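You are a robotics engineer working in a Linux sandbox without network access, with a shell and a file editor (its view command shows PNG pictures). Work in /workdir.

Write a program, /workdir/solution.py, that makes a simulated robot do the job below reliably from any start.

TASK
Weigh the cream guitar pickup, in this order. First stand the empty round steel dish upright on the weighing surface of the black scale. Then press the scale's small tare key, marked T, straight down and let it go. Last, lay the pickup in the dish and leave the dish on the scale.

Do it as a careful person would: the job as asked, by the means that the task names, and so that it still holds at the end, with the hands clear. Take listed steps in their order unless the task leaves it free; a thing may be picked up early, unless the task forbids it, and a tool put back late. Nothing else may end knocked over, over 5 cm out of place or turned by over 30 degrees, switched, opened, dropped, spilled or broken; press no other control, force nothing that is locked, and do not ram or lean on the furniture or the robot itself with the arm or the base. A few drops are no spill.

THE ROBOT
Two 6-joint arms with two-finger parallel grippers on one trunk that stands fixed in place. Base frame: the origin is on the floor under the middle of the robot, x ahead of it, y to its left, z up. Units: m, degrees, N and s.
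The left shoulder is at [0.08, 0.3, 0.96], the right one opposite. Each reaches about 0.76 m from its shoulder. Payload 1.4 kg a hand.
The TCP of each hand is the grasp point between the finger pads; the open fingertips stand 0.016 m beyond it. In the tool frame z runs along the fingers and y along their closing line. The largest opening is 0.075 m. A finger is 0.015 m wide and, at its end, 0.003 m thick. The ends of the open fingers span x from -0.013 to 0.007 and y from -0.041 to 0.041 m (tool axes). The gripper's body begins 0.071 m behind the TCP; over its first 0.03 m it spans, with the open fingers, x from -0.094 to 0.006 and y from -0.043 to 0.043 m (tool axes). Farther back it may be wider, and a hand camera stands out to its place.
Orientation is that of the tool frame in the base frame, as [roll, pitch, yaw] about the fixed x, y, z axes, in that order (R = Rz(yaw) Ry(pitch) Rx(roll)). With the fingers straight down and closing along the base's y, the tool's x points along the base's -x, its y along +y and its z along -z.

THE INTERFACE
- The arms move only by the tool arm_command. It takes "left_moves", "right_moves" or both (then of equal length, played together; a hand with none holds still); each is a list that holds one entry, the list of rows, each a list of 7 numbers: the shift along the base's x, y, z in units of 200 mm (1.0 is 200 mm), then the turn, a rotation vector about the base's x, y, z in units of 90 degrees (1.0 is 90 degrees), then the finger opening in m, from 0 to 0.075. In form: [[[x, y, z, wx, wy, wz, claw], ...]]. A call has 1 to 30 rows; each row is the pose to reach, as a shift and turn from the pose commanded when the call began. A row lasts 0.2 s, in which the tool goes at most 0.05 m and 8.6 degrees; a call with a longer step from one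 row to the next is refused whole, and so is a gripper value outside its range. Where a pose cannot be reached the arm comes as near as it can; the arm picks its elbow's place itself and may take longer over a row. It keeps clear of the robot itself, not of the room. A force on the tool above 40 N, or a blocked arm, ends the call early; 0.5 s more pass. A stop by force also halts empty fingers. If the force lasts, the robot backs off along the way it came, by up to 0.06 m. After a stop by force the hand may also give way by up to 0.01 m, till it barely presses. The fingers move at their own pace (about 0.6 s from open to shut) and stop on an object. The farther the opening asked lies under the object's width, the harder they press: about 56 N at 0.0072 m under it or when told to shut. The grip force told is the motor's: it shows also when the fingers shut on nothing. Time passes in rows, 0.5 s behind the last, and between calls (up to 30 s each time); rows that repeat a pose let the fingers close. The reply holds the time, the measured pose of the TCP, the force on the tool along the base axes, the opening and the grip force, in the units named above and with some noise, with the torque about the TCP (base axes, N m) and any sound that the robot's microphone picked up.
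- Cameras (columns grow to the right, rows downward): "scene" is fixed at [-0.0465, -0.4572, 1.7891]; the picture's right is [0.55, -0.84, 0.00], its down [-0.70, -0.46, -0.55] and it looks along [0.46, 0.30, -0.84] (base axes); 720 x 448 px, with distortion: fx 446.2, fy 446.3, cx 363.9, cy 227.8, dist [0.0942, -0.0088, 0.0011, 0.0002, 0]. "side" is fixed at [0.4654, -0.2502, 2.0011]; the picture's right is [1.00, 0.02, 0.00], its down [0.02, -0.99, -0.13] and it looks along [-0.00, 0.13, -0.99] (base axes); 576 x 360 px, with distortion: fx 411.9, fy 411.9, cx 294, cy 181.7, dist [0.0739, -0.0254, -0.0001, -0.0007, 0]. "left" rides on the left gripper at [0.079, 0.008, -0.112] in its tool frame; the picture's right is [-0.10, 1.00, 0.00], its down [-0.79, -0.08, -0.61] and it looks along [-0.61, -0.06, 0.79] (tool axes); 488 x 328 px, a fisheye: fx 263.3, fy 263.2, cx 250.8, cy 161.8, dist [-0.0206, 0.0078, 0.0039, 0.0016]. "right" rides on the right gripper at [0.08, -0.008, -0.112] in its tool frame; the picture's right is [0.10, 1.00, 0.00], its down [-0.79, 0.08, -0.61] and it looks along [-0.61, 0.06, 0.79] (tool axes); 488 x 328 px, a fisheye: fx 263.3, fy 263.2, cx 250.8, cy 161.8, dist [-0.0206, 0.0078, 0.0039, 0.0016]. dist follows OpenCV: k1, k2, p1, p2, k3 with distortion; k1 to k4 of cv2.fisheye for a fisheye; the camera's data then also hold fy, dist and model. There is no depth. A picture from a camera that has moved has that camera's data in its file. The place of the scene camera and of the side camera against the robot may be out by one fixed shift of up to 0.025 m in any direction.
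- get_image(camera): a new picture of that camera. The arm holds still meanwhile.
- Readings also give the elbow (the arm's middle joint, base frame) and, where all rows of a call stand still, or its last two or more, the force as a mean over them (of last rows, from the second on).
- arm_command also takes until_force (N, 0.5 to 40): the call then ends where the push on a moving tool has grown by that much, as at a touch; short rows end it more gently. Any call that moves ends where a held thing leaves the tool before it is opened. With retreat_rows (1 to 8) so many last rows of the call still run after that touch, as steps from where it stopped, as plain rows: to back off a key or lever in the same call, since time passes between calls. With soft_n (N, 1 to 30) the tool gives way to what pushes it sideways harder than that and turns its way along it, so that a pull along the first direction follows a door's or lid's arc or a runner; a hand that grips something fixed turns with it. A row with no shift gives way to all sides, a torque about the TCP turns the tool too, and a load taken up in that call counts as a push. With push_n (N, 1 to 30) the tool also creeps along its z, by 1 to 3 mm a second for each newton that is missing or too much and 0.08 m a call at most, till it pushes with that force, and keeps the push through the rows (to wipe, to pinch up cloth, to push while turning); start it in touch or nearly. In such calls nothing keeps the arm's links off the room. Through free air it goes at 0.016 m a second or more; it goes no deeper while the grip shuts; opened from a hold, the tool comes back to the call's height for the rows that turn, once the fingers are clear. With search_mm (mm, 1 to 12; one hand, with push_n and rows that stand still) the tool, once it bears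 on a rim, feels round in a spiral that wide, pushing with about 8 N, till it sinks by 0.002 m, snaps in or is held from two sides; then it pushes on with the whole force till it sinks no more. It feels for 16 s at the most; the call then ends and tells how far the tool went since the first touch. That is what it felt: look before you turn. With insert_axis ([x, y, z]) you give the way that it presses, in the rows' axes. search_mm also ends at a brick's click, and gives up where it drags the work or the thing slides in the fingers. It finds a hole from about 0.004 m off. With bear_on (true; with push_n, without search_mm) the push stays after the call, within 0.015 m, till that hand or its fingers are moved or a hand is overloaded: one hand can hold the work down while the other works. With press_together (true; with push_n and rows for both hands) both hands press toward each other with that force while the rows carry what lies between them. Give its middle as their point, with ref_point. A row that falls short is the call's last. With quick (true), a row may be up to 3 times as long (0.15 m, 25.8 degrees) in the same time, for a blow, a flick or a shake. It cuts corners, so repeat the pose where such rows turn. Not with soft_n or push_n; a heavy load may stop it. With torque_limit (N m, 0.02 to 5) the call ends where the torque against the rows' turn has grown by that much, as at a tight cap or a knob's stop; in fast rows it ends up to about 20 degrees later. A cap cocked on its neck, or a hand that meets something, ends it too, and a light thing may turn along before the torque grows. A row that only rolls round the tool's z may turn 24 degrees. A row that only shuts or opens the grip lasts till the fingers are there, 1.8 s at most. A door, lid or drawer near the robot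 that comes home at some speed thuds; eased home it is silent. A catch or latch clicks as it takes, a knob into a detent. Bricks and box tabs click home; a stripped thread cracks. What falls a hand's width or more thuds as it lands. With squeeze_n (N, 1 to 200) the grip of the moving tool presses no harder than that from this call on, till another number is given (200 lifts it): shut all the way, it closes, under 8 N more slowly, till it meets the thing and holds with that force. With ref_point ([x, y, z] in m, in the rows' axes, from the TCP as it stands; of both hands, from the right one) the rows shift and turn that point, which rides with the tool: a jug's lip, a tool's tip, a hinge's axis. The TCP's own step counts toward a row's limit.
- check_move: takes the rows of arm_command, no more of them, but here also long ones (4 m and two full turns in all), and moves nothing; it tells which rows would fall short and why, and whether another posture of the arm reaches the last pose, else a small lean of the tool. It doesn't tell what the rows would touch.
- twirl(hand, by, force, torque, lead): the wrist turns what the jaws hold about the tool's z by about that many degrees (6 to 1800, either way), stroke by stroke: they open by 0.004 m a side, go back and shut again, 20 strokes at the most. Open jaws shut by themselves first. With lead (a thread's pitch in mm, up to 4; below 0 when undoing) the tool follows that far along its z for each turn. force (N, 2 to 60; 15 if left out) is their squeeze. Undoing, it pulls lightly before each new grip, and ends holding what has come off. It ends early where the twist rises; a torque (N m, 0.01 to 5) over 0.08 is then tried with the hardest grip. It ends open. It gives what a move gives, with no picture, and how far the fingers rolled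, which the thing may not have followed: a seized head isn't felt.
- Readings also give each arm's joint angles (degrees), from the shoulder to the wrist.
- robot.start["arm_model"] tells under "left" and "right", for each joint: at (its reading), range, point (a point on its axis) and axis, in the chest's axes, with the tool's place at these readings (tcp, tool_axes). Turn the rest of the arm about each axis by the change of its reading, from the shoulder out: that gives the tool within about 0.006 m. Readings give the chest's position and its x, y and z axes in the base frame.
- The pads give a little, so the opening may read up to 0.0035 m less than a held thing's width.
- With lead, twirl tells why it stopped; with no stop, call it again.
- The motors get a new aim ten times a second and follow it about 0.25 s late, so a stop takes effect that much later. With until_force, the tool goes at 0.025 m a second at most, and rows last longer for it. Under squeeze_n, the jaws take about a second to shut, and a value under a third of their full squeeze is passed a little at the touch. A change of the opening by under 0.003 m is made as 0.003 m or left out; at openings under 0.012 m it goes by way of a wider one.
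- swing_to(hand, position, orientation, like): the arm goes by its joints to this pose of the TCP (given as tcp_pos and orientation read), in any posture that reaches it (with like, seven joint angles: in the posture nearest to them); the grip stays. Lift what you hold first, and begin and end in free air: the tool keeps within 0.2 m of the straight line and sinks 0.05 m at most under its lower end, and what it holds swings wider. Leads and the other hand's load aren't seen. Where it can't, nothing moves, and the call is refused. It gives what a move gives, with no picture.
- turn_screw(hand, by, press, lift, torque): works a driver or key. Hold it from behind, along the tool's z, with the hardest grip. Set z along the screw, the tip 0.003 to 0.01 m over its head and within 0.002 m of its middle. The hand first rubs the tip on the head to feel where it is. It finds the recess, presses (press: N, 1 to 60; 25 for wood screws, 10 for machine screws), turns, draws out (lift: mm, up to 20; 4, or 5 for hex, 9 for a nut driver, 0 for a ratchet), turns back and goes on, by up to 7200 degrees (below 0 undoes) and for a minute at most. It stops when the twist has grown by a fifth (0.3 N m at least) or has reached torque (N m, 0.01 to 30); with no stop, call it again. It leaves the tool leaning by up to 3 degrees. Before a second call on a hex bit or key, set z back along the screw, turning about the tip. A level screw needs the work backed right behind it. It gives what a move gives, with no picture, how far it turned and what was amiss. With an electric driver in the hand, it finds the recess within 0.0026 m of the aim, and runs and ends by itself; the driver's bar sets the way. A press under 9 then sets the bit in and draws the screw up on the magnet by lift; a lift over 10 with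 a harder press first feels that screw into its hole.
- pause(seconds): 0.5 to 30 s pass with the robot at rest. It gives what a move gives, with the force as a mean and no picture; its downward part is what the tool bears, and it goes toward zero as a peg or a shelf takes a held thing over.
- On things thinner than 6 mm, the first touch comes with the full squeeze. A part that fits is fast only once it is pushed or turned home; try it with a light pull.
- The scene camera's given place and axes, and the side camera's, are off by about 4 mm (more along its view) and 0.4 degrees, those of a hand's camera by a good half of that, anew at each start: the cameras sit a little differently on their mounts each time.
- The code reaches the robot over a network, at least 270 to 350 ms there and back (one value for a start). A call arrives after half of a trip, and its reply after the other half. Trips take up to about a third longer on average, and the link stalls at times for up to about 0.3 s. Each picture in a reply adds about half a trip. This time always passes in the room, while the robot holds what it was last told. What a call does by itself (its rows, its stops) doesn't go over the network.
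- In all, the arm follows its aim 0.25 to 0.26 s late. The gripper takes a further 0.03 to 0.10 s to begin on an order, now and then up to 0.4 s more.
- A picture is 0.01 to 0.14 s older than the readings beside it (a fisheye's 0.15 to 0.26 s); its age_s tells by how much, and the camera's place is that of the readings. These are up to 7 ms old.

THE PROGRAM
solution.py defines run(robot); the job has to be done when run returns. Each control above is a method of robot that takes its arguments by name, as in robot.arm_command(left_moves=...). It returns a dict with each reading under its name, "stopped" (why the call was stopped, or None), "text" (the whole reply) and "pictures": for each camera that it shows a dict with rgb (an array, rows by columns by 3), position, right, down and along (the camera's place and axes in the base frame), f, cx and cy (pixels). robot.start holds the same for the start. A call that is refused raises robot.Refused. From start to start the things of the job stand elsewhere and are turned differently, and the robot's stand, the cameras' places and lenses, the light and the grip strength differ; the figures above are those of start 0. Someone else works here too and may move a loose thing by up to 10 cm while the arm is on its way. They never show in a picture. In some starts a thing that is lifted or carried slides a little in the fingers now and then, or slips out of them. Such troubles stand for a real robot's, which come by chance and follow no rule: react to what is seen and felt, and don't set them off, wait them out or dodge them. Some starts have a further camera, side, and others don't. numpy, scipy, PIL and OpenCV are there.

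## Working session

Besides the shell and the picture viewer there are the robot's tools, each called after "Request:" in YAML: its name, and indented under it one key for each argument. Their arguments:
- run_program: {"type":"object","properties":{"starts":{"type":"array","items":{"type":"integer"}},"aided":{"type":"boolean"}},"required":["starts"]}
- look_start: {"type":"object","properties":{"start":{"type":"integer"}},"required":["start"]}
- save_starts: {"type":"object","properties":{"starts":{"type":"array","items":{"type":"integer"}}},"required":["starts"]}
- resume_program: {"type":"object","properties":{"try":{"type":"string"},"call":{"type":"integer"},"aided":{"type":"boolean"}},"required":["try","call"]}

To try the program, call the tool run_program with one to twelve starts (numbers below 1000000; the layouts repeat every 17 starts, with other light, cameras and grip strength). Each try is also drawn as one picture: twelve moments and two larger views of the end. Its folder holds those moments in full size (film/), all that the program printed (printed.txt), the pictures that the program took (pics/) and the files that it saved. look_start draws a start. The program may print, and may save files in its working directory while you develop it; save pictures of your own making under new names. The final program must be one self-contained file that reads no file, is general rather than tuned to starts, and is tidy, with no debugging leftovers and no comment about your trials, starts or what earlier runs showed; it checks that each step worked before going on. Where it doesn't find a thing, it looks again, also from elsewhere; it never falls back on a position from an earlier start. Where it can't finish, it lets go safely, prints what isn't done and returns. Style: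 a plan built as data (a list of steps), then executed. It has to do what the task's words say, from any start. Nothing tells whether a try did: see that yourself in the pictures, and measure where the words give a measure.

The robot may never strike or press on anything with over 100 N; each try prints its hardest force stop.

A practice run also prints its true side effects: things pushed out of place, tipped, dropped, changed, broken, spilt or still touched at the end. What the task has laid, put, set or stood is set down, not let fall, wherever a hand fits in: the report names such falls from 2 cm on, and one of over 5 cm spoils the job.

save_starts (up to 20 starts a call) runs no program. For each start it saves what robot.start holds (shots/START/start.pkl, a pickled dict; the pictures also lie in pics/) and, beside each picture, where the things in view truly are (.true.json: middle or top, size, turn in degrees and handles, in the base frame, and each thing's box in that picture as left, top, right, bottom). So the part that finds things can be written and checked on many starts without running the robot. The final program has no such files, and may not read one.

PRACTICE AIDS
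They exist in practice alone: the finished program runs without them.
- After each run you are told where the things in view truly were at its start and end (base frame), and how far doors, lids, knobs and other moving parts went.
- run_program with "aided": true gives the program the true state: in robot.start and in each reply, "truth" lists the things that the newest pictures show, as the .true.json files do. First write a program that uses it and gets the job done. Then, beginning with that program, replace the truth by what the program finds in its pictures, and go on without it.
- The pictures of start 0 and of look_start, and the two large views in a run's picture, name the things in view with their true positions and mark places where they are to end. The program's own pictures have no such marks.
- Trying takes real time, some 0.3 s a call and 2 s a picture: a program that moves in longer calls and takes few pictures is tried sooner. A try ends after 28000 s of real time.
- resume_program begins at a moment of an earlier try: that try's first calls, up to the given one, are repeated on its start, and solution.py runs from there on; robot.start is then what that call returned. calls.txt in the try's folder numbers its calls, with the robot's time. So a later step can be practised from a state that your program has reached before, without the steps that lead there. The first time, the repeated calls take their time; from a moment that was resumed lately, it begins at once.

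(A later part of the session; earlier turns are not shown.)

Request:
run_program:
  starts: [1003,1004,1005,1006,1007,1008,1009,1010,1011,1012,1013,1014]

```text
start 1003: the program ran to its end; ended at 194 s after 86 calls; force stops 0; side effects: none; picture: runs/020_start1003/film.png
truly, at the start (base frame, m): steel parts dish middle [0.529, -0.377, 0.921], turned -102.0 degrees; bench scale pan top [0.608, 0.03, 0.918], turned -90.0 degrees; bench scale tare button middle [0.504, -0.025, 0.919], slid to -0.0 (shut 0.0, open 0.002); cream humbucker pickup middle [0.644, -0.17, 0.909], turned 64.0 degrees; parts dish top [0.529, -0.377, 0.914], turned -102.0 degrees; bench scale middle [0.59, 0.03, 0.909], turned -90.0 degrees
truly, at the end (base frame, m): steel parts dish middle [0.608, 0.031, 0.939], turned -19.0 degrees; bench scale pan top [0.608, 0.03, 0.918], turned -90.0 degrees; bench scale tare button middle [0.504, -0.025, 0.919], slid to -0.0 (shut 0.0, open 0.002); cream humbucker pickup middle [0.61, 0.03, 0.941], turned 117.0 degrees; parts dish top [0.608, 0.031, 0.932], turned -19.0 degrees; bench scale middle [0.59, 0.03, 0.909], turned -90.0 degrees; potentiometer middle [0.794, -0.362, 1.073], turned 180.0 degrees; amber control knob middle [0.795, -0.362, 0.993], turned -180.0 degrees; potentiometer middle [0.794, -0.265, 1.073], turned 180.0 degrees; black control knob middle [0.794, -0.265, 0.993], turned -180.0 degrees; neck screw middle [0.778, -0.268, 0.915], turned -171.0 degrees; third second parts cabinet drawer middle [0.813, -0.361, 1.002], slid to 0.0 (shut 0.0, open 0.125); second second parts cabinet drawer middle [0.813, -0.361, 1.075], slid to 0.0 (shut 0.0, open 0.125); third left parts cabinet drawer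 middle [0.813, -0.264, 1.002], slid to 0.0 (shut 0.0, open 0.125); second left parts cabinet drawer middle [0.813, -0.264, 1.075], slid to 0.0 (shut 0.0, open 0.125); bottom second parts cabinet drawer middle [0.813, -0.361, 0.929], slid to 0.0 (shut 0.0, open 0.125)
truly, parts that move: bench scale tare button slides from 0 (shut) to 2 (open) mm: -0 at the start, -0 to 2 on the way, -0 at the end; third second parts cabinet drawer slides from 0 (shut) to 125 (open) mm: 0 at the start, 0 to 0 on the way, 0 at the end; second second parts cabinet drawer slides from 0 (shut) to 125 (open) mm: 0 at the start, 0 to 0 on the way, 0 at the end; third left parts cabinet drawer slides from 0 (shut) to 125 (open) mm: 0 at the start, 0 to 0 on the way, 0 at the end; second left parts cabinet drawer slides from 0 (shut) to 125 (open) mm: 0 at the start, 0 to 0 on the way, 0 at the end; bottom second parts cabinet drawer slides from 0 (shut) to 125 (open) mm: 0 at the start, 0 to 0 on the way, 0 at the end; bottom left parts cabinet drawer slides from 0 (shut) to 125 (open) mm: 0 at the start, 0 to 0 on the way, 0 at the end; top left parts cabinet drawer slides from 0 (shut) to 125 (open) mm: 0 at the start, 0 to 0 on the way, 0 at the end
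Done: the pickup lies in the dish on the tared scale.

start 1004: the program ran to its end; ended at 185 s after 83 calls; force stops 0; side effects: none; picture: runs/020_start1004/film.png
truly, at the start (base frame, m): steel parts dish middle [0.636, -0.367, 0.921], turned -14.0 degrees; bench scale pan top [0.608, 0.016, 0.918], turned -90.0 degrees; bench scale tare button middle [0.504, -0.039, 0.919], slid to -0.0 (shut 0.0, open 0.002); cream humbucker pickup middle [0.687, -0.21, 0.909], turned 98.0 degrees; parts dish top [0.636, -0.367, 0.914], turned -14.0 degrees; bench scale middle [0.59, 0.016, 0.909], turned -90.0 degrees
truly, at the end (base frame, m): steel parts dish middle [0.609, 0.018, 0.939], turned 35.0 degrees; bench scale pan top [0.608, 0.016, 0.918], turned -90.0 degrees; bench scale tare button middle [0.504, -0.039, 0.919], slid to -0.0 (shut 0.0, open 0.002); cream humbucker pickup middle [0.616, 0.021, 0.941], turned 120.0 degrees; parts dish top [0.609, 0.018, 0.932], turned 35.0 degrees; bench scale middle [0.59, 0.016, 0.909], turned -90.0 degrees; amber control knob middle [0.795, -0.362, 0.993], turned -180.0 degrees; neck screw middle [0.778, -0.268, 0.915], turned -171.0 degrees; third second parts cabinet drawer middle [0.813, -0.361, 1.002], slid to 0.0 (shut 0.0, open 0.125); second second parts cabinet drawer middle [0.813, -0.361, 1.075], slid to 0.0 (shut 0.0, open 0.125); third left parts cabinet drawer middle [0.813, -0.264, 1.002], slid to 0.0 (shut 0.0, open 0.125); bottom second parts cabinet drawer middle [0.813, -0.361, 0.929], slid to 0.0 (shut 0.0, open 0.125); second left parts cabinet drawer middle [0.813, -0.264, 1.075], slid to 0.0 (shut 0.0, open 0.125); third third parts cabinet drawer middle [0.813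, -0.458, 1.002], slid to 0.0 (shut 0.0, open 0.125); second third parts cabinet drawer middle [0.813, -0.458, 1.075], slid to 0.0 (shut 0.0, open 0.125); top second parts cabinet drawer middle [0.813, -0.361, 1.148], slid to 0.0 (shut 0.0, open 0.125)
truly, parts that move: bench scale tare button slides from 0 (shut) to 2 (open) mm: -0 at the start, -0 to 2 on the way, -0 at the end; third second parts cabinet drawer slides from 0 (shut) to 125 (open) mm: 0 at the start, 0 to 0 on the way, 0 at the end; second second parts cabinet drawer slides from 0 (shut) to 125 (open) mm: 0 at the start, 0 to 0 on the way, 0 at the end; third left parts cabinet drawer slides from 0 (shut) to 125 (open) mm: 0 at the start, 0 to 0 on the way, 0 at the end; second left parts cabinet drawer slides from 0 (shut) to 125 (open) mm: 0 at the start, 0 to 0 on the way, 0 at the end; bottom second parts cabinet drawer slides from 0 (shut) to 125 (open) mm: 0 at the start, 0 to 0 on the way, 0 at the end; bottom left parts cabinet drawer slides from 0 (shut) to 125 (open) mm: 0 at the start, 0 to 0 on the way, 0 at the end; top left parts cabinet drawer slides from 0 (shut) to 125 (open) mm: 0 at the start, 0 to 0 on the way, 0 at the end
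Done: the pickup lies in the dish on the tared scale.

start 1005: the program ran to its end; ended at 321 s after 138 calls; force stops 0; side effects: none; picture: runs/020_start1005/film.png
truly, at the start (base frame, m): steel parts dish middle [0.532, -0.451, 0.921], turned 110.0 degrees; bench scale pan top [0.608, -0.138, 0.918], turned -90.0 degrees; bench scale tare button middle [0.504, -0.193, 0.919], slid to -0.0 (shut 0.0, open 0.002); cream humbucker pickup middle [0.596, -0.29, 0.909], turned -56.0 degrees; parts dish top [0.532, -0.451, 0.914], turned 110.0 degrees
truly, at the end (base frame, m): steel parts dish middle [0.607, -0.141, 0.939], turned 147.0 degrees; bench scale pan top [0.608, -0.138, 0.918], turned -90.0 degrees; bench scale tare button middle [0.504, -0.193, 0.919], slid to -0.0 (shut 0.0, open 0.002); cream humbucker pickup middle [0.621, -0.142, 0.941], turned -80.0 degrees; parts dish top [0.607, -0.141, 0.932], turned 147.0 degrees; bench scale middle [0.59, -0.138, 0.909], turned -90.0 degrees; amber control knob middle [0.795, -0.362, 0.993], turned -180.0 degrees; potentiometer middle [0.794, -0.362, 1.073], turned 180.0 degrees; black control knob middle [0.794, -0.265, 0.993], turned -180.0 degrees; potentiometer middle [0.794, -0.265, 1.073], turned 180.0 degrees; third second parts cabinet drawer middle [0.813, -0.361, 1.002], slid to 0.0 (shut 0.0, open 0.125); second second parts cabinet drawer middle [0.813, -0.361, 1.075], slid to 0.0 (shut 0.0, open 0.125); third left parts cabinet drawer middle [0.813, -0.264, 1.002], slid to 0.0 (shut 0.0, open 0.125); second left parts cabinet drawer middle [0.813, -0.264, 1.075], slid to 0.0 (shut 0.0, open 0.125); bottom second parts cabinet drawer middle [0.813, -0.361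, 0.929], slid to 0.0 (shut 0.0, open 0.125); third third parts cabinet drawer middle [0.813, -0.458, 1.002], slid to 0.0 (shut 0.0, open 0.125)
truly, parts that move: bench scale tare button slides from 0 (shut) to 2 (open) mm: -0 at the start, -0 to 2 on the way, -0 at the end; third second parts cabinet drawer slides from 0 (shut) to 125 (open) mm: 0 at the start, 0 to 0 on the way, 0 at the end; second second parts cabinet drawer slides from 0 (shut) to 125 (open) mm: 0 at the start, 0 to 0 on the way, 0 at the end; third left parts cabinet drawer slides from 0 (shut) to 125 (open) mm: 0 at the start, 0 to 0 on the way, 0 at the end; bottom second parts cabinet drawer slides from 0 (shut) to 125 (open) mm: 0 at the start, 0 to 0 on the way, 0 at the end; second left parts cabinet drawer slides from 0 (shut) to 125 (open) mm: 0 at the start, 0 to 0 on the way, 0 at the end; third third parts cabinet drawer slides from 0 (shut) to 125 (open) mm: 0 at the start, 0 to 0 on the way, 0 at the end; bottom left parts cabinet drawer slides from 0 (shut) to 125 (open) mm: 0 at the start, 0 to 0 on the way, 0 at the end
Trying to lay the pickup in the dish: the fingers do not get round the pickup.
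Trying to lay the pickup in the dish: the fingers do not get round the pickup.
Trying to lay the pickup in the dish: the fingers do not get round the pickup.
Trying to lay the pickup in the dish: the fingers do not get round the pickup.
Trying to lay the pickup in the dish: the fingers do not get round the pickup.
Trying to lay the pickup in the dish: the fingers do not get round the pickup.
Done: the pickup lies in the dish on the tared scale.

start 1006: the program ran to its end; ended at 179 s after 82 calls; force stops 0; side effects: none; picture: runs/020_start1006/film.png
truly, at the start (base frame, m): steel parts dish middle [0.589, -0.345, 0.921], turned 10.0 degrees; bench scale pan top [0.608, 0.019, 0.918], turned -90.0 degrees; bench scale tare button middle [0.504, -0.036, 0.919], slid to -0.0 (shut 0.0, open 0.002); cream humbucker pickup middle [0.532, -0.194, 0.909], turned 104.0 degrees; parts dish top [0.589, -0.345, 0.914], turned 10.0 degrees; bench scale middle [0.59, 0.019, 0.909], turned -90.0 degrees
truly, at the end (base frame, m): steel parts dish middle [0.61, 0.019, 0.939], turned 66.0 degrees; bench scale pan top [0.608, 0.019, 0.918], turned -90.0 degrees; bench scale tare button middle [0.504, -0.036, 0.919], slid to -0.0 (shut 0.0, open 0.002); cream humbucker pickup middle [0.617, 0.025, 0.941], turned 120.0 degrees; parts dish top [0.61, 0.019, 0.932], turned 66.0 degrees; bench scale middle [0.59, 0.019, 0.909], turned -90.0 degrees; potentiometer middle [0.794, -0.362, 1.073], turned 180.0 degrees; amber control knob middle [0.795, -0.362, 0.993], turned -180.0 degrees; neck screw middle [0.778, -0.268, 0.915], turned -171.0 degrees; third second parts cabinet drawer middle [0.813, -0.361, 1.002], slid to 0.0 (shut 0.0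, open 0.125); second second parts cabinet drawer middle [0.813, -0.361, 1.075], slid to 0.0 (shut 0.0, open 0.125); third left parts cabinet drawer middle [0.813, -0.264, 1.002], slid to 0.0 (shut 0.0, open 0.125); second left parts cabinet drawer middle [0.813, -0.264, 1.075], slid to 0.0 (shut 0.0, open 0.125); bottom second parts cabinet drawer middle [0.813, -0.361, 0.929], slid to 0.0 (shut 0.0, open 0.125); third third parts cabinet drawer middle [0.813, -0.458, 1.002], slid to 0.0 (shut 0.0, open 0.125); second third parts cabinet drawer middle [0.813, -0.458, 1.075], slid to 0.0 (shut 0.0, open 0.125)
truly, parts that move: bench scale tare button slides from 0 (shut) to 2 (open) mm: -0 at the start, -0 to 2 on the way, -0 at the end; third second parts cabinet drawer slides from 0 (shut) to 125 (open) mm: 0 at the start, 0 to 0 on the way, 0 at the end; second second parts cabinet drawer slides from 0 (shut) to 125 (open) mm: 0 at the start, 0 to 0 on the way, 0 at the end; third left parts cabinet drawer slides from 0 (shut) to 125 (open) mm: 0 at the start, 0 to 0 on the way, 0 at the end; second left parts cabinet drawer slides from 0 (shut) to 125 (open) mm: 0 at the start, 0 to 0 on the way, 0 at the end; bottom second parts cabinet drawer slides from 0 (shut) to 125 (open) mm: 0 at the start, 0 to 0 on the way, 0 at the end; bottom left parts cabinet drawer slides from 0 (shut) to 125 (open) mm: 0 at the start, 0 to 0 on the way, 0 at the end; top left parts cabinet drawer slides from 0 (shut) to 125 (open) mm: 0 at the start, 0 to 0 on the way, 0 at the end
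Done: the pickup lies in the dish on the tared scale.

start 1007: the program ran to its end; ended at 177 s after 79 calls; force stops 0; side effects: none; picture: runs/020_start1007/film.png
truly, at the start (base frame, m): steel parts dish middle [0.614, -0.358, 0.921], turned 29.0 degrees; bench scale pan top [0.572, -0.02, 0.918], turned -90.0 degrees; bench scale tare button middle [0.468, -0.075, 0.919], slid to -0.0 (shut 0.0, open 0.002); cream humbucker pickup middle [0.501, -0.218, 0.909], turned 178.0 degrees; parts dish top [0.614, -0.358, 0.914], turned 29.0 degrees; bench scale middle [0.554, -0.02, 0.909], turned -90.0 degrees
truly, at the end (base frame, m): steel parts dish middle [0.574, -0.018, 0.939], turned 74.0 degrees; bench scale pan top [0.572, -0.02, 0.918], turned -90.0 degrees; bench scale tare button middle [0.468, -0.075, 0.919], slid to -0.0 (shut 0.0, open 0.002); cream humbucker pickup middle [0.58, -0.015, 0.941], turned -152.0 degrees; parts dish top [0.574, -0.018, 0.932], turned 74.0 degrees; bench scale middle [0.554, -0.02, 0.909], turned -90.0 degrees; potentiometer middle [0.794, -0.362, 1.073], turned 180.0 degrees; amber control knob middle [0.795, -0.362, 0.993], turned -180.0 degrees; potentiometer middle [0.794, -0.265, 1.073], turned 180.0 degrees; black control knob middle [0.794, -0.265, 0.993], turned -180.0 degrees; third second parts cabinet drawer middle [0.813, -0.361, 1.002], slid to 0.0 (shut 0.0, open 0.125); second second parts cabinet drawer middle [0.813, -0.361, 1.075], slid to 0.0 (shut 0.0, open 0.125); third left parts cabinet drawer middle [0.813, -0.264, 1.002], slid to 0.0 (shut 0.0, open 0.125); second left parts cabinet drawer middle [0.813, -0.264, 1.075], slid to 0.0 (shut 0.0, open 0.125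); bottom second parts cabinet drawer middle [0.813, -0.361, 0.929], slid to 0.0 (shut 0.0, open 0.125); third third parts cabinet drawer middle [0.813, -0.458, 1.002], slid to 0.0 (shut 0.0, open 0.125)
truly, parts that move: bench scale tare button slides from 0 (shut) to 2 (open) mm: -0 at the start, -0 to 2 on the way, -0 at the end; third second parts cabinet drawer slides from 0 (shut) to 125 (open) mm: 0 at the start, 0 to 0 on the way, 0 at the end; second second parts cabinet drawer slides from 0 (shut) to 125 (open) mm: 0 at the start, 0 to 0 on the way, 0 at the end; third left parts cabinet drawer slides from 0 (shut) to 125 (open) mm: 0 at the start, 0 to 0 on the way, 0 at the end; second left parts cabinet drawer slides from 0 (shut) to 125 (open) mm: 0 at the start, 0 to 0 on the way, 0 at the end; bottom second parts cabinet drawer slides from 0 (shut) to 125 (open) mm: 0 at the start, 0 to 0 on the way, 0 at the end; third third parts cabinet drawer slides from 0 (shut) to 125 (open) mm: 0 at the start, 0 to 0 on the way, 0 at the end; bottom left parts cabinet drawer slides from 0 (shut) to 125 (open) mm: 0 at the start, 0 to 0 on the way, 0 at the end
Done: the pickup lies in the dish on the tared scale.

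start 1008: the program ran to its end; ended at 186 s after 81 calls; force stops 0; side effects: none; picture: runs/020_start1008/film.png
truly, at the start (base frame, m): steel parts dish middle [0.556, -0.397, 0.921], turned 132.0 degrees; bench scale pan top [0.608, 0.012, 0.918], turned -90.0 degrees; bench scale tare button middle [0.504, -0.043, 0.919], slid to -0.0 (shut 0.0, open 0.002); cream humbucker pickup middle [0.625, -0.155, 0.909], turned 149.0 degrees; parts dish top [0.556, -0.397, 0.914], turned 132.0 degrees; bench scale middle [0.59, 0.012, 0.909], turned -90.0 degrees
truly, at the end (base frame, m): steel parts dish middle [0.61, 0.014, 0.939], turned -164.0 degrees; bench scale pan top [0.608, 0.012, 0.918], turned -90.0 degrees; bench scale tare button middle [0.504, -0.043, 0.919], slid to -0.0 (shut 0.0, open 0.002); cream humbucker pickup middle [0.613, 0.013, 0.941], turned -151.0 degrees; parts dish top [0.61, 0.014, 0.932], turned -164.0 degrees; bench scale middle [0.59, 0.012, 0.909], turned -90.0 degrees; potentiometer middle [0.794, -0.362, 1.073], turned 180.0 degrees; amber control knob middle [0.795, -0.362, 0.993], turned -180.0 degrees; potentiometer middle [0.794, -0.265, 1.073], turned 180.0 degrees; neck screw middle [0.778, -0.268, 0.915], turned -171.0 degrees; third second parts cabinet drawer middle [0.813, -0.361, 1.002], slid to 0.0 (shut 0.0, open 0.125); second second parts cabinet drawer middle [0.813, -0.361, 1.075], slid to 0.0 (shut 0.0, open 0.125); third left parts cabinet drawer middle [0.813, -0.264, 1.002], slid to 0.0 (shut 0.0, open 0.125); second left parts cabinet drawer middle [0.813, -0.264, 1.075], slid to 0.0 (shut 0.0, open 0.125); bottom second parts cabinet drawer middle [0.813, -0.361, 0.929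], slid to 0.0 (shut 0.0, open 0.125); third third parts cabinet drawer middle [0.813, -0.458, 1.002], slid to 0.0 (shut 0.0, open 0.125)
truly, parts that move: bench scale tare button slides from 0 (shut) to 2 (open) mm: -0 at the start, -0 to 2 on the way, -0 at the end; third second parts cabinet drawer slides from 0 (shut) to 125 (open) mm: 0 at the start, 0 to 0 on the way, 0 at the end; second second parts cabinet drawer slides from 0 (shut) to 125 (open) mm: 0 at the start, 0 to 0 on the way, 0 at the end; third left parts cabinet drawer slides from 0 (shut) to 125 (open) mm: 0 at the start, 0 to 0 on the way, 0 at the end; second left parts cabinet drawer slides from 0 (shut) to 125 (open) mm: 0 at the start, 0 to 0 on the way, 0 at the end; bottom left parts cabinet drawer slides from 0 (shut) to 125 (open) mm: 0 at the start, 0 to 0 on the way, 0 at the end; top left parts cabinet drawer slides from 0 (shut) to 125 (open) mm: 0 at the start, 0 to 0 on the way, 0 at the end; third third parts cabinet drawer slides from 0 (shut) to 125 (open) mm: 0 at the start, 0 to 0 on the way, 0 at the end
Done: the pickup lies in the dish on the tared scale.

start 1009: the program ran to its end; ended at 185 s after 81 calls; force stops 0; side effects: none; picture: runs/020_start1009/film.png
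truly, at the start (base frame, m): steel parts dish middle [0.628, -0.339, 0.921], turned -91.0 degrees; bench scale pan top [0.608, 0.014, 0.918], turned -90.0 degrees; bench scale tare button middle [0.504, -0.041, 0.919], slid to -0.0 (shut 0.0, open 0.002); cream humbucker pickup middle [0.692, -0.163, 0.909], turned -100.0 degrees; parts dish top [0.628, -0.339, 0.914], turned -91.0 degrees; bench scale middle [0.59, 0.014, 0.909], turned -90.0 degrees; bottom left parts cabinet drawer middle [0.813, -0.264, 0.929], slid to 0.0 (shut 0.0, open 0.125); bottom second parts cabinet drawer middle [0.813, -0.361, 0.929], slid to 0.0 (shut 0.0, open 0.125); third left parts cabinet drawer middle [0.813, -0.264, 1.002], slid to 0.0 (shut 0.0, open 0.125); third second parts cabinet drawer middle [0.813, -0.361, 1.002], slid to 0.0 (shut 0.0, open 0.125); right cupboard door middle [0.457, -0.425, 0.47], turned to 0.0 degrees (shut 0.0, open 105.0); tremolo spring middle [0.8, -0.482, 0.916], turned -171.0 degrees; tremolo spring middle [0.812, -0.458, 0.916], turned -180.0 degrees; spare bridge post middle [0.8, -0.459, 0.995], turned -171.0 degrees; bottom third parts cabinet drawer middle [0.813, -0.458, 0.929], slid to 0.0 (shut 0.0, open 0.125); spare bridge post middle [0.812, -0.435, 0.995], turned 180.0 degrees
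truly, at the end (base frame, m): steel parts dish middle [0.609, 0.014, 0.939], turned -46.0 degrees; bench scale pan top [0.608, 0.014, 0.918], turned -90.0 degrees; bench scale tare button middle [0.504, -0.041, 0.919], slid to -0.0 (shut 0.0, open 0.002); cream humbucker pickup middle [0.609, 0.014, 0.941], turned -60.0 degrees; parts dish top [0.609, 0.014, 0.932], turned -46.0 degrees; bench scale middle [0.59, 0.014, 0.909], turned -90.0 degrees; amber control knob middle [0.795, -0.362, 0.993], turned -180.0 degrees; third second parts cabinet drawer middle [0.813, -0.361, 1.002], slid to 0.0 (shut 0.0, open 0.125); second second parts cabinet drawer middle [0.813, -0.361, 1.075], slid to 0.0 (shut 0.0, open 0.125); third left parts cabinet drawer middle [0.813, -0.264, 1.002], slid to 0.0 (shut 0.0, open 0.125); bottom second parts cabinet drawer middle [0.813, -0.361, 0.929], slid to 0.0 (shut 0.0, open 0.125); second left parts cabinet drawer middle [0.813, -0.264, 1.075], slid to 0.0 (shut 0.0, open 0.125); third third parts cabinet drawer middle [0.813, -0.458, 1.002], slid to 0.0 (shut 0.0, open 0.125); second third parts cabinet drawer middle [0.813, -0.458, 1.075], slid to 0.0 (shut 0.0, open 0.125); top second parts cabinet drawer middle [0.813, -0.361, 1.148], slid to 0.0 (shut 0.0, open 0.125); bottom left parts cabinet drawer middle [0.813, -0.264, 0.929], slid to 0.0 (shut 0.0, open 0.125)
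truly, parts that move: bench scale tare button slides from 0 (shut) to 2 (open) mm: -0 at the start, -0 to 2 on the way, -0 at the end; bottom left parts cabinet drawer slides from 0 (shut) to 125 (open) mm: 0 at the start, 0 to 0 on the way, 0 at the end; bottom second parts cabinet drawer slides from 0 (shut) to 125 (open) mm: 0 at the start, 0 to 0 on the way, 0 at the end; third left parts cabinet drawer slides from 0 (shut) to 125 (open) mm: 0 at the start, 0 to 0 on the way, 0 at the end; third second parts cabinet drawer slides from 0 (shut) to 125 (open) mm: 0 at the start, 0 to 0 on the way, 0 at the end; right cupboard door turns from 0 (shut) to 105 (open) degrees: 0 at the start, 0 to 0 on the way, 0 at the end; bottom third parts cabinet drawer slides from 0 (shut) to 125 (open) mm: 0 at the start, 0 to 0 on the way, 0 at the end; second left parts cabinet drawer slides from 0 (shut) to 125 (open) mm: 0 at the start, 0 to 0 on the way, 0 at the end
Done: the pickup lies in the dish on the tared scale.

start 1010: the program ran to its end; ended at 184 s after 82 calls; force stops 0; side effects: none; picture: runs/020_start1010/film.png
truly, at the start (base frame, m): steel parts dish middle [0.524, -0.393, 0.921], turned -161.0 degrees; bench scale pan top [0.608, -0.061, 0.918], turned -90.0 degrees; bench scale tare button middle [0.504, -0.116, 0.919], slid to -0.0 (shut 0.0, open 0.002); cream humbucker pickup middle [0.571, -0.197, 0.909], turned -154.0 degrees; parts dish top [0.524, -0.393, 0.914], turned -161.0 degrees; bench scale middle [0.59, -0.061, 0.909], turned -90.0 degrees
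truly, at the end (base frame, m): steel parts dish middle [0.605, -0.063, 0.939], turned -135.0 degrees; bench scale pan top [0.608, -0.061, 0.918], turned -90.0 degrees; bench scale tare button middle [0.504, -0.116, 0.919], slid to -0.0 (shut 0.0, open 0.002); cream humbucker pickup middle [0.602, -0.065, 0.941], turned -156.0 degrees; parts dish top [0.605, -0.063, 0.932], turned -135.0 degrees; bench scale middle [0.59, -0.061, 0.909], turned -90.0 degrees; amber control knob middle [0.795, -0.362, 0.993], turned -180.0 degrees; black control knob middle [0.794, -0.265, 0.993], turned -180.0 degrees; third second parts cabinet drawer middle [0.813, -0.361, 1.002], slid to 0.0 (shut 0.0, open 0.125); second second parts cabinet drawer middle [0.813, -0.361, 1.075], slid to 0.0 (shut 0.0, open 0.125); third left parts cabinet drawer middle [0.813, -0.264, 1.002], slid to 0.0 (shut 0.0, open 0.125); second left parts cabinet drawer middle [0.813, -0.264, 1.075], slid to 0.0 (shut 0.0, open 0.125); bottom second parts cabinet drawer middle [0.813, -0.361, 0.929], slid to 0.0 (shut 0.0, open 0.125); third third parts cabinet drawer middle [0.813, -0.458, 1.002], slid to 0.0 (shut 0.0, open 0.125); second third parts cabinet drawer middle [0.813, -0.458, 1.075], slid to 0.0 (shut 0.0, open 0.125); top second parts cabinet drawer middle [0.813, -0.361, 1.148], slid to 0.0 (shut 0.0, open 0.125)
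truly, parts that move: bench scale tare button slides from 0 (shut) to 2 (open) mm: -0 at the start, -0 to 2 on the way, -0 at the end; third second parts cabinet drawer slides from 0 (shut) to 125 (open) mm: 0 at the start, 0 to 0 on the way, 0 at the end; second second parts cabinet drawer slides from 0 (shut) to 125 (open) mm: 0 at the start, 0 to 0 on the way, 0 at the end; third left parts cabinet drawer slides from 0 (shut) to 125 (open) mm: 0 at the start, 0 to 0 on the way, 0 at the end; second left parts cabinet drawer slides from 0 (shut) to 125 (open) mm: 0 at the start, 0 to 0 on the way, 0 at the end; bottom second parts cabinet drawer slides from 0 (shut) to 125 (open) mm: 0 at the start, 0 to 0 on the way, 0 at the end; third third parts cabinet drawer slides from 0 (shut) to 125 (open) mm: 0 at the start, 0 to 0 on the way, 0 at the end; bottom left parts cabinet drawer slides from 0 (shut) to 125 (open) mm: 0 at the start, 0 to 0 on the way, 0 at the end
Done: the pickup lies in the dish on the tared scale.

start 1011: the program ran to its end; ended at 185 s after 83 calls; force stops 0; side effects: none; picture: runs/020_start1011/film.png
truly, at the start (base frame, m): steel parts dish middle [0.654, -0.394, 0.921], turned -20.0 degrees; bench scale pan top [0.603, -0.07, 0.918], turned -90.0 degrees; bench scale tare button middle [0.499, -0.125, 0.919], slid to -0.0 (shut 0.0, open 0.002); cream humbucker pickup middle [0.64, -0.206, 0.909], turned -145.0 degrees; parts dish top [0.654, -0.394, 0.914], turned -20.0 degrees; bench scale middle [0.585, -0.07, 0.909], turned -90.0 degrees
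truly, at the end (base frame, m): steel parts dish middle [0.604, -0.073, 0.939], turned 21.0 degrees; bench scale pan top [0.603, -0.07, 0.918], turned -90.0 degrees; bench scale tare button middle [0.499, -0.125, 0.919], slid to -0.0 (shut 0.0, open 0.002); cream humbucker pickup middle [0.606, -0.074, 0.941], turned -155.0 degrees; parts dish top [0.604, -0.073, 0.932], turned 21.0 degrees; bench scale middle [0.585, -0.07, 0.909], turned -90.0 degrees; black control knob middle [0.844, -0.315, 0.993], turned -180.0 degrees
truly, parts that move: bench scale tare button slides from 0 (shut) to 2 (open) mm: -0 at the start, -0 to 2 on the way, -0 at the end; third left parts cabinet drawer slides from 0 (shut) to 125 (open) mm: 0 at the start, 0 to 0 on the way, 0 at the end; bottom left parts cabinet drawer slides from 0 (shut) to 125 (open) mm: 0 at the start, 0 to 0 on the way, 0 at the end; second left parts cabinet drawer slides from 0 (shut) to 125 (open) mm: 0 at the start, 0 to 0 on the way, 0 at the end; top left parts cabinet drawer slides from 0 (shut) to 125 (open) mm: 0 at the start, 0 to 0 on the way, 0 at the end; third second parts cabinet drawer slides from 0 (shut) to 125 (open) mm: 0 at the start, 0 to 0 on the way, 0 at the end; second second parts cabinet drawer slides from 0 (shut) to 125 (open) mm: 0 at the start, 0 to 0 on the way, 0 at the end; bottom second parts cabinet drawer slides from 0 (shut) to 125 (open) mm: 0 at the start, 0 to 0 on the way, 0 at the end
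Done: the pickup lies in the dish on the tared scale.

start 1012: the program ran to its end; ended at 178 s after 79 calls; force stops 0; side effects: none; picture: runs/020_start1012/film.png
truly, at the start (base frame, m): steel parts dish middle [0.523, -0.419, 0.921], turned -44.0 degrees; bench scale pan top [0.608, -0.073, 0.918], turned -90.0 degrees; bench scale tare button middle [0.504, -0.128, 0.919], slid to -0.0 (shut 0.0, open 0.002); cream humbucker pickup middle [0.514, -0.241, 0.909], turned -161.0 degrees; parts dish top [0.523, -0.419, 0.914], turned -44.0 degrees; bench scale middle [0.59, -0.073, 0.909], turned -90.0 degrees
truly, at the end (base frame, m): steel parts dish middle [0.612, -0.071, 0.939], turned -1.0 degrees; bench scale pan top [0.608, -0.073, 0.918], turned -90.0 degrees; bench scale tare button middle [0.504, -0.128, 0.919], slid to -0.0 (shut 0.0, open 0.002); cream humbucker pickup middle [0.615, -0.07, 0.941], turned -157.0 degrees; parts dish top [0.612, -0.071, 0.932], turned -1.0 degrees; bench scale middle [0.59, -0.073, 0.909], turned -90.0 degrees; amber control knob middle [0.795, -0.362, 0.993], turned -180.0 degrees; potentiometer middle [0.794, -0.362, 1.073], turned 180.0 degrees; potentiometer middle [0.794, -0.265, 1.073], turned 180.0 degrees; black control knob middle [0.794, -0.265, 0.993], turned -180.0 degrees; neck screw middle [0.778, -0.268, 0.915], turned -171.0 degrees; third second parts cabinet drawer middle [0.813, -0.361, 1.002], slid to 0.0 (shut 0.0, open 0.125); second second parts cabinet drawer middle [0.813, -0.361, 1.075], slid to 0.0 (shut 0.0, open 0.125); third left parts cabinet drawer middle [0.813, -0.264, 1.002], slid to 0.0 (shut 0.0, open 0.125); bottom second parts cabinet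 drawer middle [0.813, -0.361, 0.929], slid to 0.0 (shut 0.0, open 0.125); second left parts cabinet drawer middle [0.813, -0.264, 1.075], slid to 0.0 (shut 0.0, open 0.125)
truly, parts that move: bench scale tare button slides from 0 (shut) to 2 (open) mm: -0 at the start, -0 to 2 on the way, -0 at the end; third second parts cabinet drawer slides from 0 (shut) to 125 (open) mm: 0 at the start, 0 to 0 on the way, 0 at the end; second second parts cabinet drawer slides from 0 (shut) to 125 (open) mm: 0 at the start, 0 to 0 on the way, 0 at the end; third left parts cabinet drawer slides from 0 (shut) to 125 (open) mm: 0 at the start, 0 to 0 on the way, 0 at the end; second left parts cabinet drawer slides from 0 (shut) to 125 (open) mm: 0 at the start, 0 to 0 on the way, 0 at the end; bottom second parts cabinet drawer slides from 0 (shut) to 125 (open) mm: 0 at the start, 0 to 0 on the way, 0 at the end; bottom left parts cabinet drawer slides from 0 (shut) to 125 (open) mm: 0 at the start, 0 to 0 on the way, 0 at the end; top left parts cabinet drawer slides from 0 (shut) to 125 (open) mm: 0 at the start, 0 to 0 on the way, 0 at the end
Done: the pickup lies in the dish on the tared scale.

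start 1013: the program ran to its end; ended at 165 s after 75 calls; force stops 0; side effects: none; picture: runs/020_start1013/film.png
truly, at the start (base frame, m): steel parts dish middle [0.568, -0.487, 0.921], turned 156.0 degrees; bench scale pan top [0.608, -0.116, 0.918], turned -90.0 degrees; bench scale tare button middle [0.504, -0.171, 0.919], slid to -0.0 (shut 0.0, open 0.002); cream humbucker pickup middle [0.535, -0.326, 0.909], turned 26.0 degrees; parts dish top [0.568, -0.487, 0.914], turned 156.0 degrees
truly, at the end (base frame, m): steel parts dish middle [0.608, -0.118, 0.939], turned -162.0 degrees; bench scale pan top [0.608, -0.116, 0.918], turned -90.0 degrees; bench scale tare button middle [0.504, -0.171, 0.919], slid to -0.0 (shut 0.0, open 0.002); cream humbucker pickup middle [0.608, -0.121, 0.941], turned 20.0 degrees; parts dish top [0.608, -0.118, 0.932], turned -162.0 degrees; bench scale middle [0.59, -0.116, 0.909], turned -90.0 degrees; amber control knob middle [0.795, -0.362, 0.993], turned -180.0 degrees; black control knob middle [0.794, -0.265, 0.993], turned -180.0 degrees; third second parts cabinet drawer middle [0.813, -0.361, 1.002], slid to 0.0 (shut 0.0, open 0.125); second second parts cabinet drawer middle [0.813, -0.361, 1.075], slid to 0.0 (shut 0.0, open 0.125); third left parts cabinet drawer middle [0.813, -0.264, 1.002], slid to 0.0 (shut 0.0, open 0.125); second left parts cabinet drawer middle [0.813, -0.264, 1.075], slid to 0.0 (shut 0.0, open 0.125); bottom second parts cabinet drawer middle [0.813, -0.361, 0.929], slid to 0.0 (shut 0.0, open 0.125); third third parts cabinet drawer middle [0.813, -0.458, 1.002], slid to 0.0 (shut 0.0, open 0.125); second third parts cabinet drawer middle [0.813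, -0.458, 1.075], slid to 0.0 (shut 0.0, open 0.125); top second parts cabinet drawer middle [0.813, -0.361, 1.148], slid to 0.0 (shut 0.0, open 0.125)
truly, parts that move: bench scale tare button slides from 0 (shut) to 2 (open) mm: -0 at the start, -0 to 2 on the way, -0 at the end; third second parts cabinet drawer slides from 0 (shut) to 125 (open) mm: 0 at the start, 0 to 0 on the way, 0 at the end; second second parts cabinet drawer slides from 0 (shut) to 125 (open) mm: 0 at the start, 0 to 0 on the way, 0 at the end; third left parts cabinet drawer slides from 0 (shut) to 125 (open) mm: 0 at the start, 0 to 0 on the way, 0 at the end; bottom second parts cabinet drawer slides from 0 (shut) to 125 (open) mm: 0 at the start, 0 to 0 on the way, 0 at the end; second left parts cabinet drawer slides from 0 (shut) to 125 (open) mm: 0 at the start, 0 to 0 on the way, 0 at the end; third third parts cabinet drawer slides from 0 (shut) to 125 (open) mm: 0 at the start, 0 to 0 on the way, 0 at the end; bottom left parts cabinet drawer slides from 0 (shut) to 125 (open) mm: 0 at the start, 0 to 0 on the way, 0 at the end
Done: the pickup lies in the dish on the tared scale.

start 1014: the program ran to its end; ended at 184 s after 82 calls; force stops 0; side effects: none; picture: runs/020_start1014/film.png
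truly, at the start (base frame, m): steel parts dish middle [0.553, -0.414, 0.921], turned 30.0 degrees; bench scale pan top [0.608, 0.014, 0.918], turned -90.0 degrees; bench scale tare button middle [0.504, -0.041, 0.919], slid to -0.0 (shut 0.0, open 0.002); cream humbucker pickup middle [0.573, -0.165, 0.909], turned -174.0 degrees; parts dish top [0.553, -0.414, 0.914], turned 30.0 degrees; bench scale middle [0.59, 0.014, 0.909], turned -90.0 degrees
truly, at the end (base frame, m): steel parts dish middle [0.609, 0.017, 0.939], turned 103.0 degrees; bench scale pan top [0.608, 0.014, 0.918], turned -90.0 degrees; bench scale tare button middle [0.504, -0.041, 0.919], slid to -0.0 (shut 0.0, open 0.002); cream humbucker pickup middle [0.608, 0.013, 0.941], turned -151.0 degrees; parts dish top [0.609, 0.017, 0.932], turned 103.0 degrees; bench scale middle [0.59, 0.014, 0.909], turned -90.0 degrees; amber control knob middle [0.795, -0.362, 0.993], turned -180.0 degrees; black control knob middle [0.794, -0.265, 0.993], turned -180.0 degrees; third second parts cabinet drawer middle [0.813, -0.361, 1.002], slid to 0.0 (shut 0.0, open 0.125); second second parts cabinet drawer middle [0.813, -0.361, 1.075], slid to 0.0 (shut 0.0, open 0.125); third left parts cabinet drawer middle [0.813, -0.264, 1.002], slid to 0.0 (shut 0.0, open 0.125); second left parts cabinet drawer middle [0.813, -0.264, 1.075], slid to 0.0 (shut 0.0, open 0.125); bottom second parts cabinet drawer middle [0.813, -0.361, 0.929], slid to 0.0 (shut 0.0, open 0.125); third third parts cabinet drawer middle [0.813, -0.458, 1.002], slid to 0.0 (shut 0.0, open 0.125); second third parts cabinet drawer middle [0.813, -0.458, 1.075], slid to 0.0 (shut 0.0, open 0.125); top second parts cabinet drawer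 middle [0.813, -0.361, 1.148], slid to 0.0 (shut 0.0, open 0.125)
truly, parts that move: bench scale tare button slides from 0 (shut) to 2 (open) mm: -0 at the start, -0 to 2 on the way, -0 at the end; third second parts cabinet drawer slides from 0 (shut) to 125 (open) mm: 0 at the start, 0 to 0 on the way, 0 at the end; second second parts cabinet drawer slides from 0 (shut) to 125 (open) mm: 0 at the start, 0 to 0 on the way, 0 at the end; third left parts cabinet drawer slides from 0 (shut) to 125 (open) mm: 0 at the start, 0 to 0 on the way, 0 at the end; second left parts cabinet drawer slides from 0 (shut) to 125 (open) mm: 0 at the start, 0 to 0 on the way, 0 at the end; bottom second parts cabinet drawer slides from 0 (shut) to 125 (open) mm: 0 at the start, 0 to 0 on the way, 0 at the end; third third parts cabinet drawer slides from 0 (shut) to 125 (open) mm: 0 at the start, 0 to 0 on the way, 0 at the end; bottom left parts cabinet drawer slides from 0 (shut) to 125 (open) mm: 0 at the start, 0 to 0 on the way, 0 at the end
Done: the pickup lies in the dish on the tared scale.
```

```bash
cd /workdir/runs/020_start1005; awk '/== move_pickup/{f=1} f' dbg.txt | cut -c1-200 | head -90
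```

```text
== move_pickup
  #50 t118 n7 g[ 535.8 -296.4  996.7] e[ 0.5  0.  -3.9] a0.4 F[7.6 1.  2.3] gap 74.8/0   
LOOK #51 scale_seen True weight None q [-0.2 -0.7  1.8  3.2 -0.3 -1.9] scale [ 574.  -142.9  901.8] -1.3 slack [0.6 0.5 0.3]
SPOT pickup [ 577.  -296.1  901.8] 122.8 score 0.88 
GRASP cost 1.6 Grip(name='pickup', opening=0.075, least_gap=0.06, most_gap=0.072, release=0.011, weight=1.2)
== take
== approach
  #52 t126 n8 g[ 550.1 -313.4  972.4] e[ 0.1  0.8 -2.9] a0.2 F[ 5.1 -0.9  0.7] gap 74.8/0   
LOOK #53 scale_seen True weight False q [-0.2 -1.   1.7  3.6 -0.3 -2. ] scale [ 573.6 -142.8  902.4] -1.1 slack [-0.2  0.2  0.4]
MEASURE #53 pickup score 0.80 [ 578.4 -294.6  901.8] tilt 0.0 vs expected [1.4 1.5 0. ] [0.  0.  1.1] 
  #54 t130 n4 g[ 561.9 -305.7  944.4] e[-2.   1.2 -1.6] a0.3 F[-4.6  0.6 -1.2] gap 74.8/0   
  #55 t131 n1 g[ 561.9 -305.7  944.4] e[ 1.6 -1.9 -0.2] a0.6 F[-5.5  1.2 -1.1] gap 74.8/0   
  #56 t133 n1 g[ 561.9 -305.7  944.4] e[0.8 1.4 1.1] a0.1 F[ 3.4 -0.1 -0.5] gap 74.8/0   
 settle 1.9 trim [-0.   0.  -0.4  0.3 -0.3 -0. ] q [ -7.3  27.1  86.9  22.9  61.1 -29. ]
  #57 t134 n3 g[ 569.8 -300.4  922.4] e[ 5.4  0.3 12.9] a2.1 F[-3.3 -1.3  3.5] gap 74.8/0   
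  #58 t136 n2 g[ 569.8 -300.4  922.4] e[ 5.9  0.9 11.9] a2.2 F[ 0.  -0.5  4.2] gap 74.8/0   
 settle 13.3 trim [ 0.   0.6  0.1  0.7  0.1 -0.1] q [ -6.7  29.   88.   17.4  60.9 -28.1]
== take TROUBLE the fingers do not get round the pickup
== move_pickup TROUBLE the fingers do not get round the pickup
== recover
  #59 t138 n3 g[ 575.7 -299.5  934.3] e[0.3 0.3 1.7] a0.3 F[-3.4  0.1 -1. ] gap 74.8/1   
  #60 t140 n6 g[ 556.6 -312.   984.3] e[ 0.   0.7 -2.9] a0.2 F[ 0.5  0.9 -2.8] gap 74.8/0   
== move_pickup
  #61 t144 n9 g[ 535.9 -295.4  997.9] e[ 0.8 -0.5 -0.3] a0.4 F[-5.5 -0.5 -2.4] gap 74.8/0   
LOOK #62 scale_seen True weight None q [-0.2 -0.9  1.7  3.5 -0.3 -2. ] scale [ 574.  -142.3  901.9] -1.1 slack [-0.2 -0.7  0.6]
SPOT pickup [ 578.  -293.3  901.9] 123.0 score 0.88 
GRASP cost 1.6 Grip(name='pickup', opening=0.075, least_gap=0.06, most_gap=0.072, release=0.011, weight=1.2)
== take
== approach
  #63 t152 n9 g[ 551.1 -310.8  972.4] e[ 0.1  0.8 -2.6] a0.1 F[ 6.2 -0.3  1.5] gap 74.8/0   
LOOK #64 scale_seen True weight False q [-0.2 -1.1  1.8  3.5 -0.3 -2.1] scale [ 573.4 -142.4  902.4] -1.1 slack [-0.1  0.3  0.4]
MEASURE #64 pickup score 0.79 [ 579.  -293.2  901.9] tilt 0.0 vs expected [1.1 0.1 0. ] [0.  0.  1.3] 
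  #65 t155 n4 g[ 562.6 -304.4  944.4] e[-2.7 -1.1 -3. ] a0.5 F[-2.3 -0.9  0.3] gap 74.8/0   
  #66 t157 n1 g[ 562.6 -304.4  944.4] e[1.4 0.1 1.6] a0.3 F[-4.8  0.3 -0.2] gap 74.8/0   
  #67 t158 n1 g[ 562.6 -304.4  944.4] e[ 2.9 -0.2  3.2] a0.6 F[ 3.2  0.8 -0.5] gap 74.8/0   
  #68 t160 n1 g[ 562.6 -304.4  944.4] e[-2.3  0.3 -1.6] a0.5 F[ 3.3 -0.5 -0.1] gap 74.8/0   
  #69 t161 n1 g[ 562.6 -304.4  944.4] e[-0.4  0.4 -1.2] a0.1 F[-4.1  0.5 -0.7] gap 74.8/0   
 settle 1.4 trim [ 0.1  0.   0.1 -0.4 -0.1  0.1] q [ -7.4  27.5  87.   22.7  60.9 -29.3]
  #70 t163 n3 g[ 570.5 -299.   922.4] e[ 5.   1.7 12.3] a2.4 F[-1.7 -1.6  3.6] gap 74.8/0   
  #71 t164 n1 g[ 570.5 -299.   922.4] e[ 5.1 -0.1 11.5] a2.0 F[-4.8  2.   1.6] gap 74.8/0   
 settle 12.6 trim [-0.   0.9  0.   0.8  0.2 -0.3] q [ -6.7  29.4  87.4  18.1  60.8 -28.5]
== take TROUBLE the fingers do not get round the pickup
== move_pickup TROUBLE the fingers do not get round the pickup
== recover
  #72 t166 n3 g[ 575.6 -299.1  934. ] e[0.9 0.7 2.1] a0.2 F[ 3.1 -1.2  2.3] gap 74.8/0   
  #73 t169 n6 g[ 556.7 -311.8  984. ] e[-1.1  0.1 -3.2] a0.5 F[ 0.4  0.3 -2.1] gap 74.8/0   
== move_pickup
  #74 t172 n9 g[ 515.5 -295.4 1019.3] e[-0.5  0.  -0.5] a0.2 F[-5.9 -0.1 -3.2] gap 74.8/0   
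LOOK #75 scale_seen True weight False q [-0.1 -1.1  1.9  3.4 -0.3 -2. ] scale [ 573.8 -142.   901.9] -1.1 slack [-0.3 -0.8  0.4]
SPOT pickup [ 578.9 -293.3  901.9] 124.2 score 0.87 
GRASP cost 1.6 Grip(name='pickup', opening=0.075, least_gap=0.06, most_gap=0.072, release=0.011, weight=1.2)
== take
== approach
  #76 t180 n9 g[ 552.4 -311.3  972.5] e[-0.6  0.6 -2.2] a0.4 F[ 5.9 -0.1  0.9] gap 74.8/0   
LOOK #77 scale_seen True weight False q [-0.1 -1.3  2.   3.5 -0.3 -2. ] scale [ 573.3 -142.1  902.3] -1.0 slack [-0.1  0.2  0.5]
MEASURE #77 pickup score 0.80 [ 579.4 -293.   901.9] tilt 0.0 vs expected [0.6 0.3 0. ] [0.  0.  0.6] 
  #78 t183 n4 g[ 563.1 -304.3  944.5] e[-1.2  0.1 -1. ] a0.5 F[-0.3 -0.3  1.2] gap 74.8/0   
 settle 1.6 trim [0. 0. 0. 0. 0. 0.] q [ -7.5  27.9  86.1  23.9  60.7 -29.7]
  #79 t185 n3 g[ 571.  -298.9  922.5] e[ 5.1 -0.1 13.5] a2.0 F[-2.5 -0.3  3.1] gap 74.8/0   
  #80 t187 n2 g[ 571.  -298.9  922.5] e[ 7.   1.2 12.4] a2.9 F[ 2.2 -1.1  5.7] gap 74.8/0   
 settle 14.3 trim [ 0.1  0.6  0.6  0.2  0.3 -0.2] q [ -6.8  29.7  87.2  17.4  60.1 -28.9]
== take TROUBLE the fingers do not get round the pickup
== move_pickup TROUBLE the fingers do not get round the pickup
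== recover
  #81 t189 n3 g[ 578.  -297.7  934.9] e[0.3 0.5 1.9] a0.4 F[-3.1  0.  -1.4] gap 74.8/0   
  #82 t191 n6 g[ 558.9 -310.7  984.9] e[ 0.5  0.4 -4.7] a0.4 F[ 0.4  1.2 -2.7] gap 74.8/0   
== move_pickup
  #83 t194 n9 g[ 515.9 -295.2 1019.2] e[-0.  0.  0.] a0.3 F[-6.4 -0.8 -3.3] gap 74.8/0   
LOOK #84 scale_seen True weight False q [-0.1 -1.3  2.1  3.4 -0.3 -2. ] scale [ 573.5 -141.8  902.1] -1.1 slack [-0.2 -0.6  0.2]
SPOT pickup [ 579.9 -291.9  902.1] 124.0 score 0.87 
GRASP cost 1.7 Grip(name='pickup', opening=0.075, least_gap=0.06, most_gap=0.072, release=0.011, weight=1.2)
== take
== approach
  #85 t203 n9 g[ 553.3 -309.8  972.6] e[ 0.8  1.  -2.9] a0.4 F[ 5.1 -0.8  0.3] gap 74.8/0   
LOOK #86 scale_seen True weight False q [-0.1 -1.4  2.2  3.4 -0.4 -2. ] scale [ 573.1 -141.8  902.2] -1.0 slack [0.  0.4 0.2]
MEASURE #86 pickup score 0.78 [ 580.3 -291.8  902.1] tilt 0.0 vs expected [0.4 0.1 0. ] [ 0.   0.  -0.4] 
  #87 t206 n4 g[ 563.7 -302.8  944.6] e[-0.  -0.8 -0.3] a0.3 F[-1.1 -0.2  0.6] gap 74.8/0   
 settle 0.8 trim [0. 0. 0. 0. 0. 0.] q [ -7.2  27.7  86.7  22.4  61.7 -28.7]
  #88 t208 n3 g[ 571.7 -297.5  922.6] e[ 5.5 -0.  13.3] a2.5 F[-1.6 -0.1  4.5] gap 74.8/0   
  #89 t210 n1 g[ 571.7 -297.5  922.6] e[ 5.5  0.2 12.1] a2.3 F[-3.5 -0.1  3.9] gap 74.8/0   
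 settle 13.3 trim [ 0.   0.8  0.   1.   0.2 -0.2] q [ -6.4  29.5  87.3  17.4  61.7 -27.6]
== take TROUBLE the fingers do not get round the pickup
== move_pickup TROUBLE the fingers do not get round the pickup
== recover
  #90 t211 n3 g[ 577.2 -297.3  934.8] e[ 1.1 -1.   2.5] a0.5 F[2.3 0.7 3. ] gap 74.8/0   
  #91 t214 n6 g[ 558.  -309.7  984.8] e[-0.4  1.1 -3.7] a0.3 F[ 0.4  1.2 -2.2] gap 74.8/0   
== move_pickup
  #92 t217 n9 g[ 516.8 -294.2 1019.2] e[ 0.5 -1.4  0. ] a0.3 F[-3.3 -1.  -1.1] gap 74.8/0   
LOOK #93 scale_seen True weight False q [-0.1 -1.4  2.3  3.3 -0.4 -2. ] scale [ 573.2 -141.6  902.1] -1.0 slack [-0.2 -0.5  0.4]
SPOT pickup [ 582.3 -292.7  902.1] 122.6 score 0.87 
```

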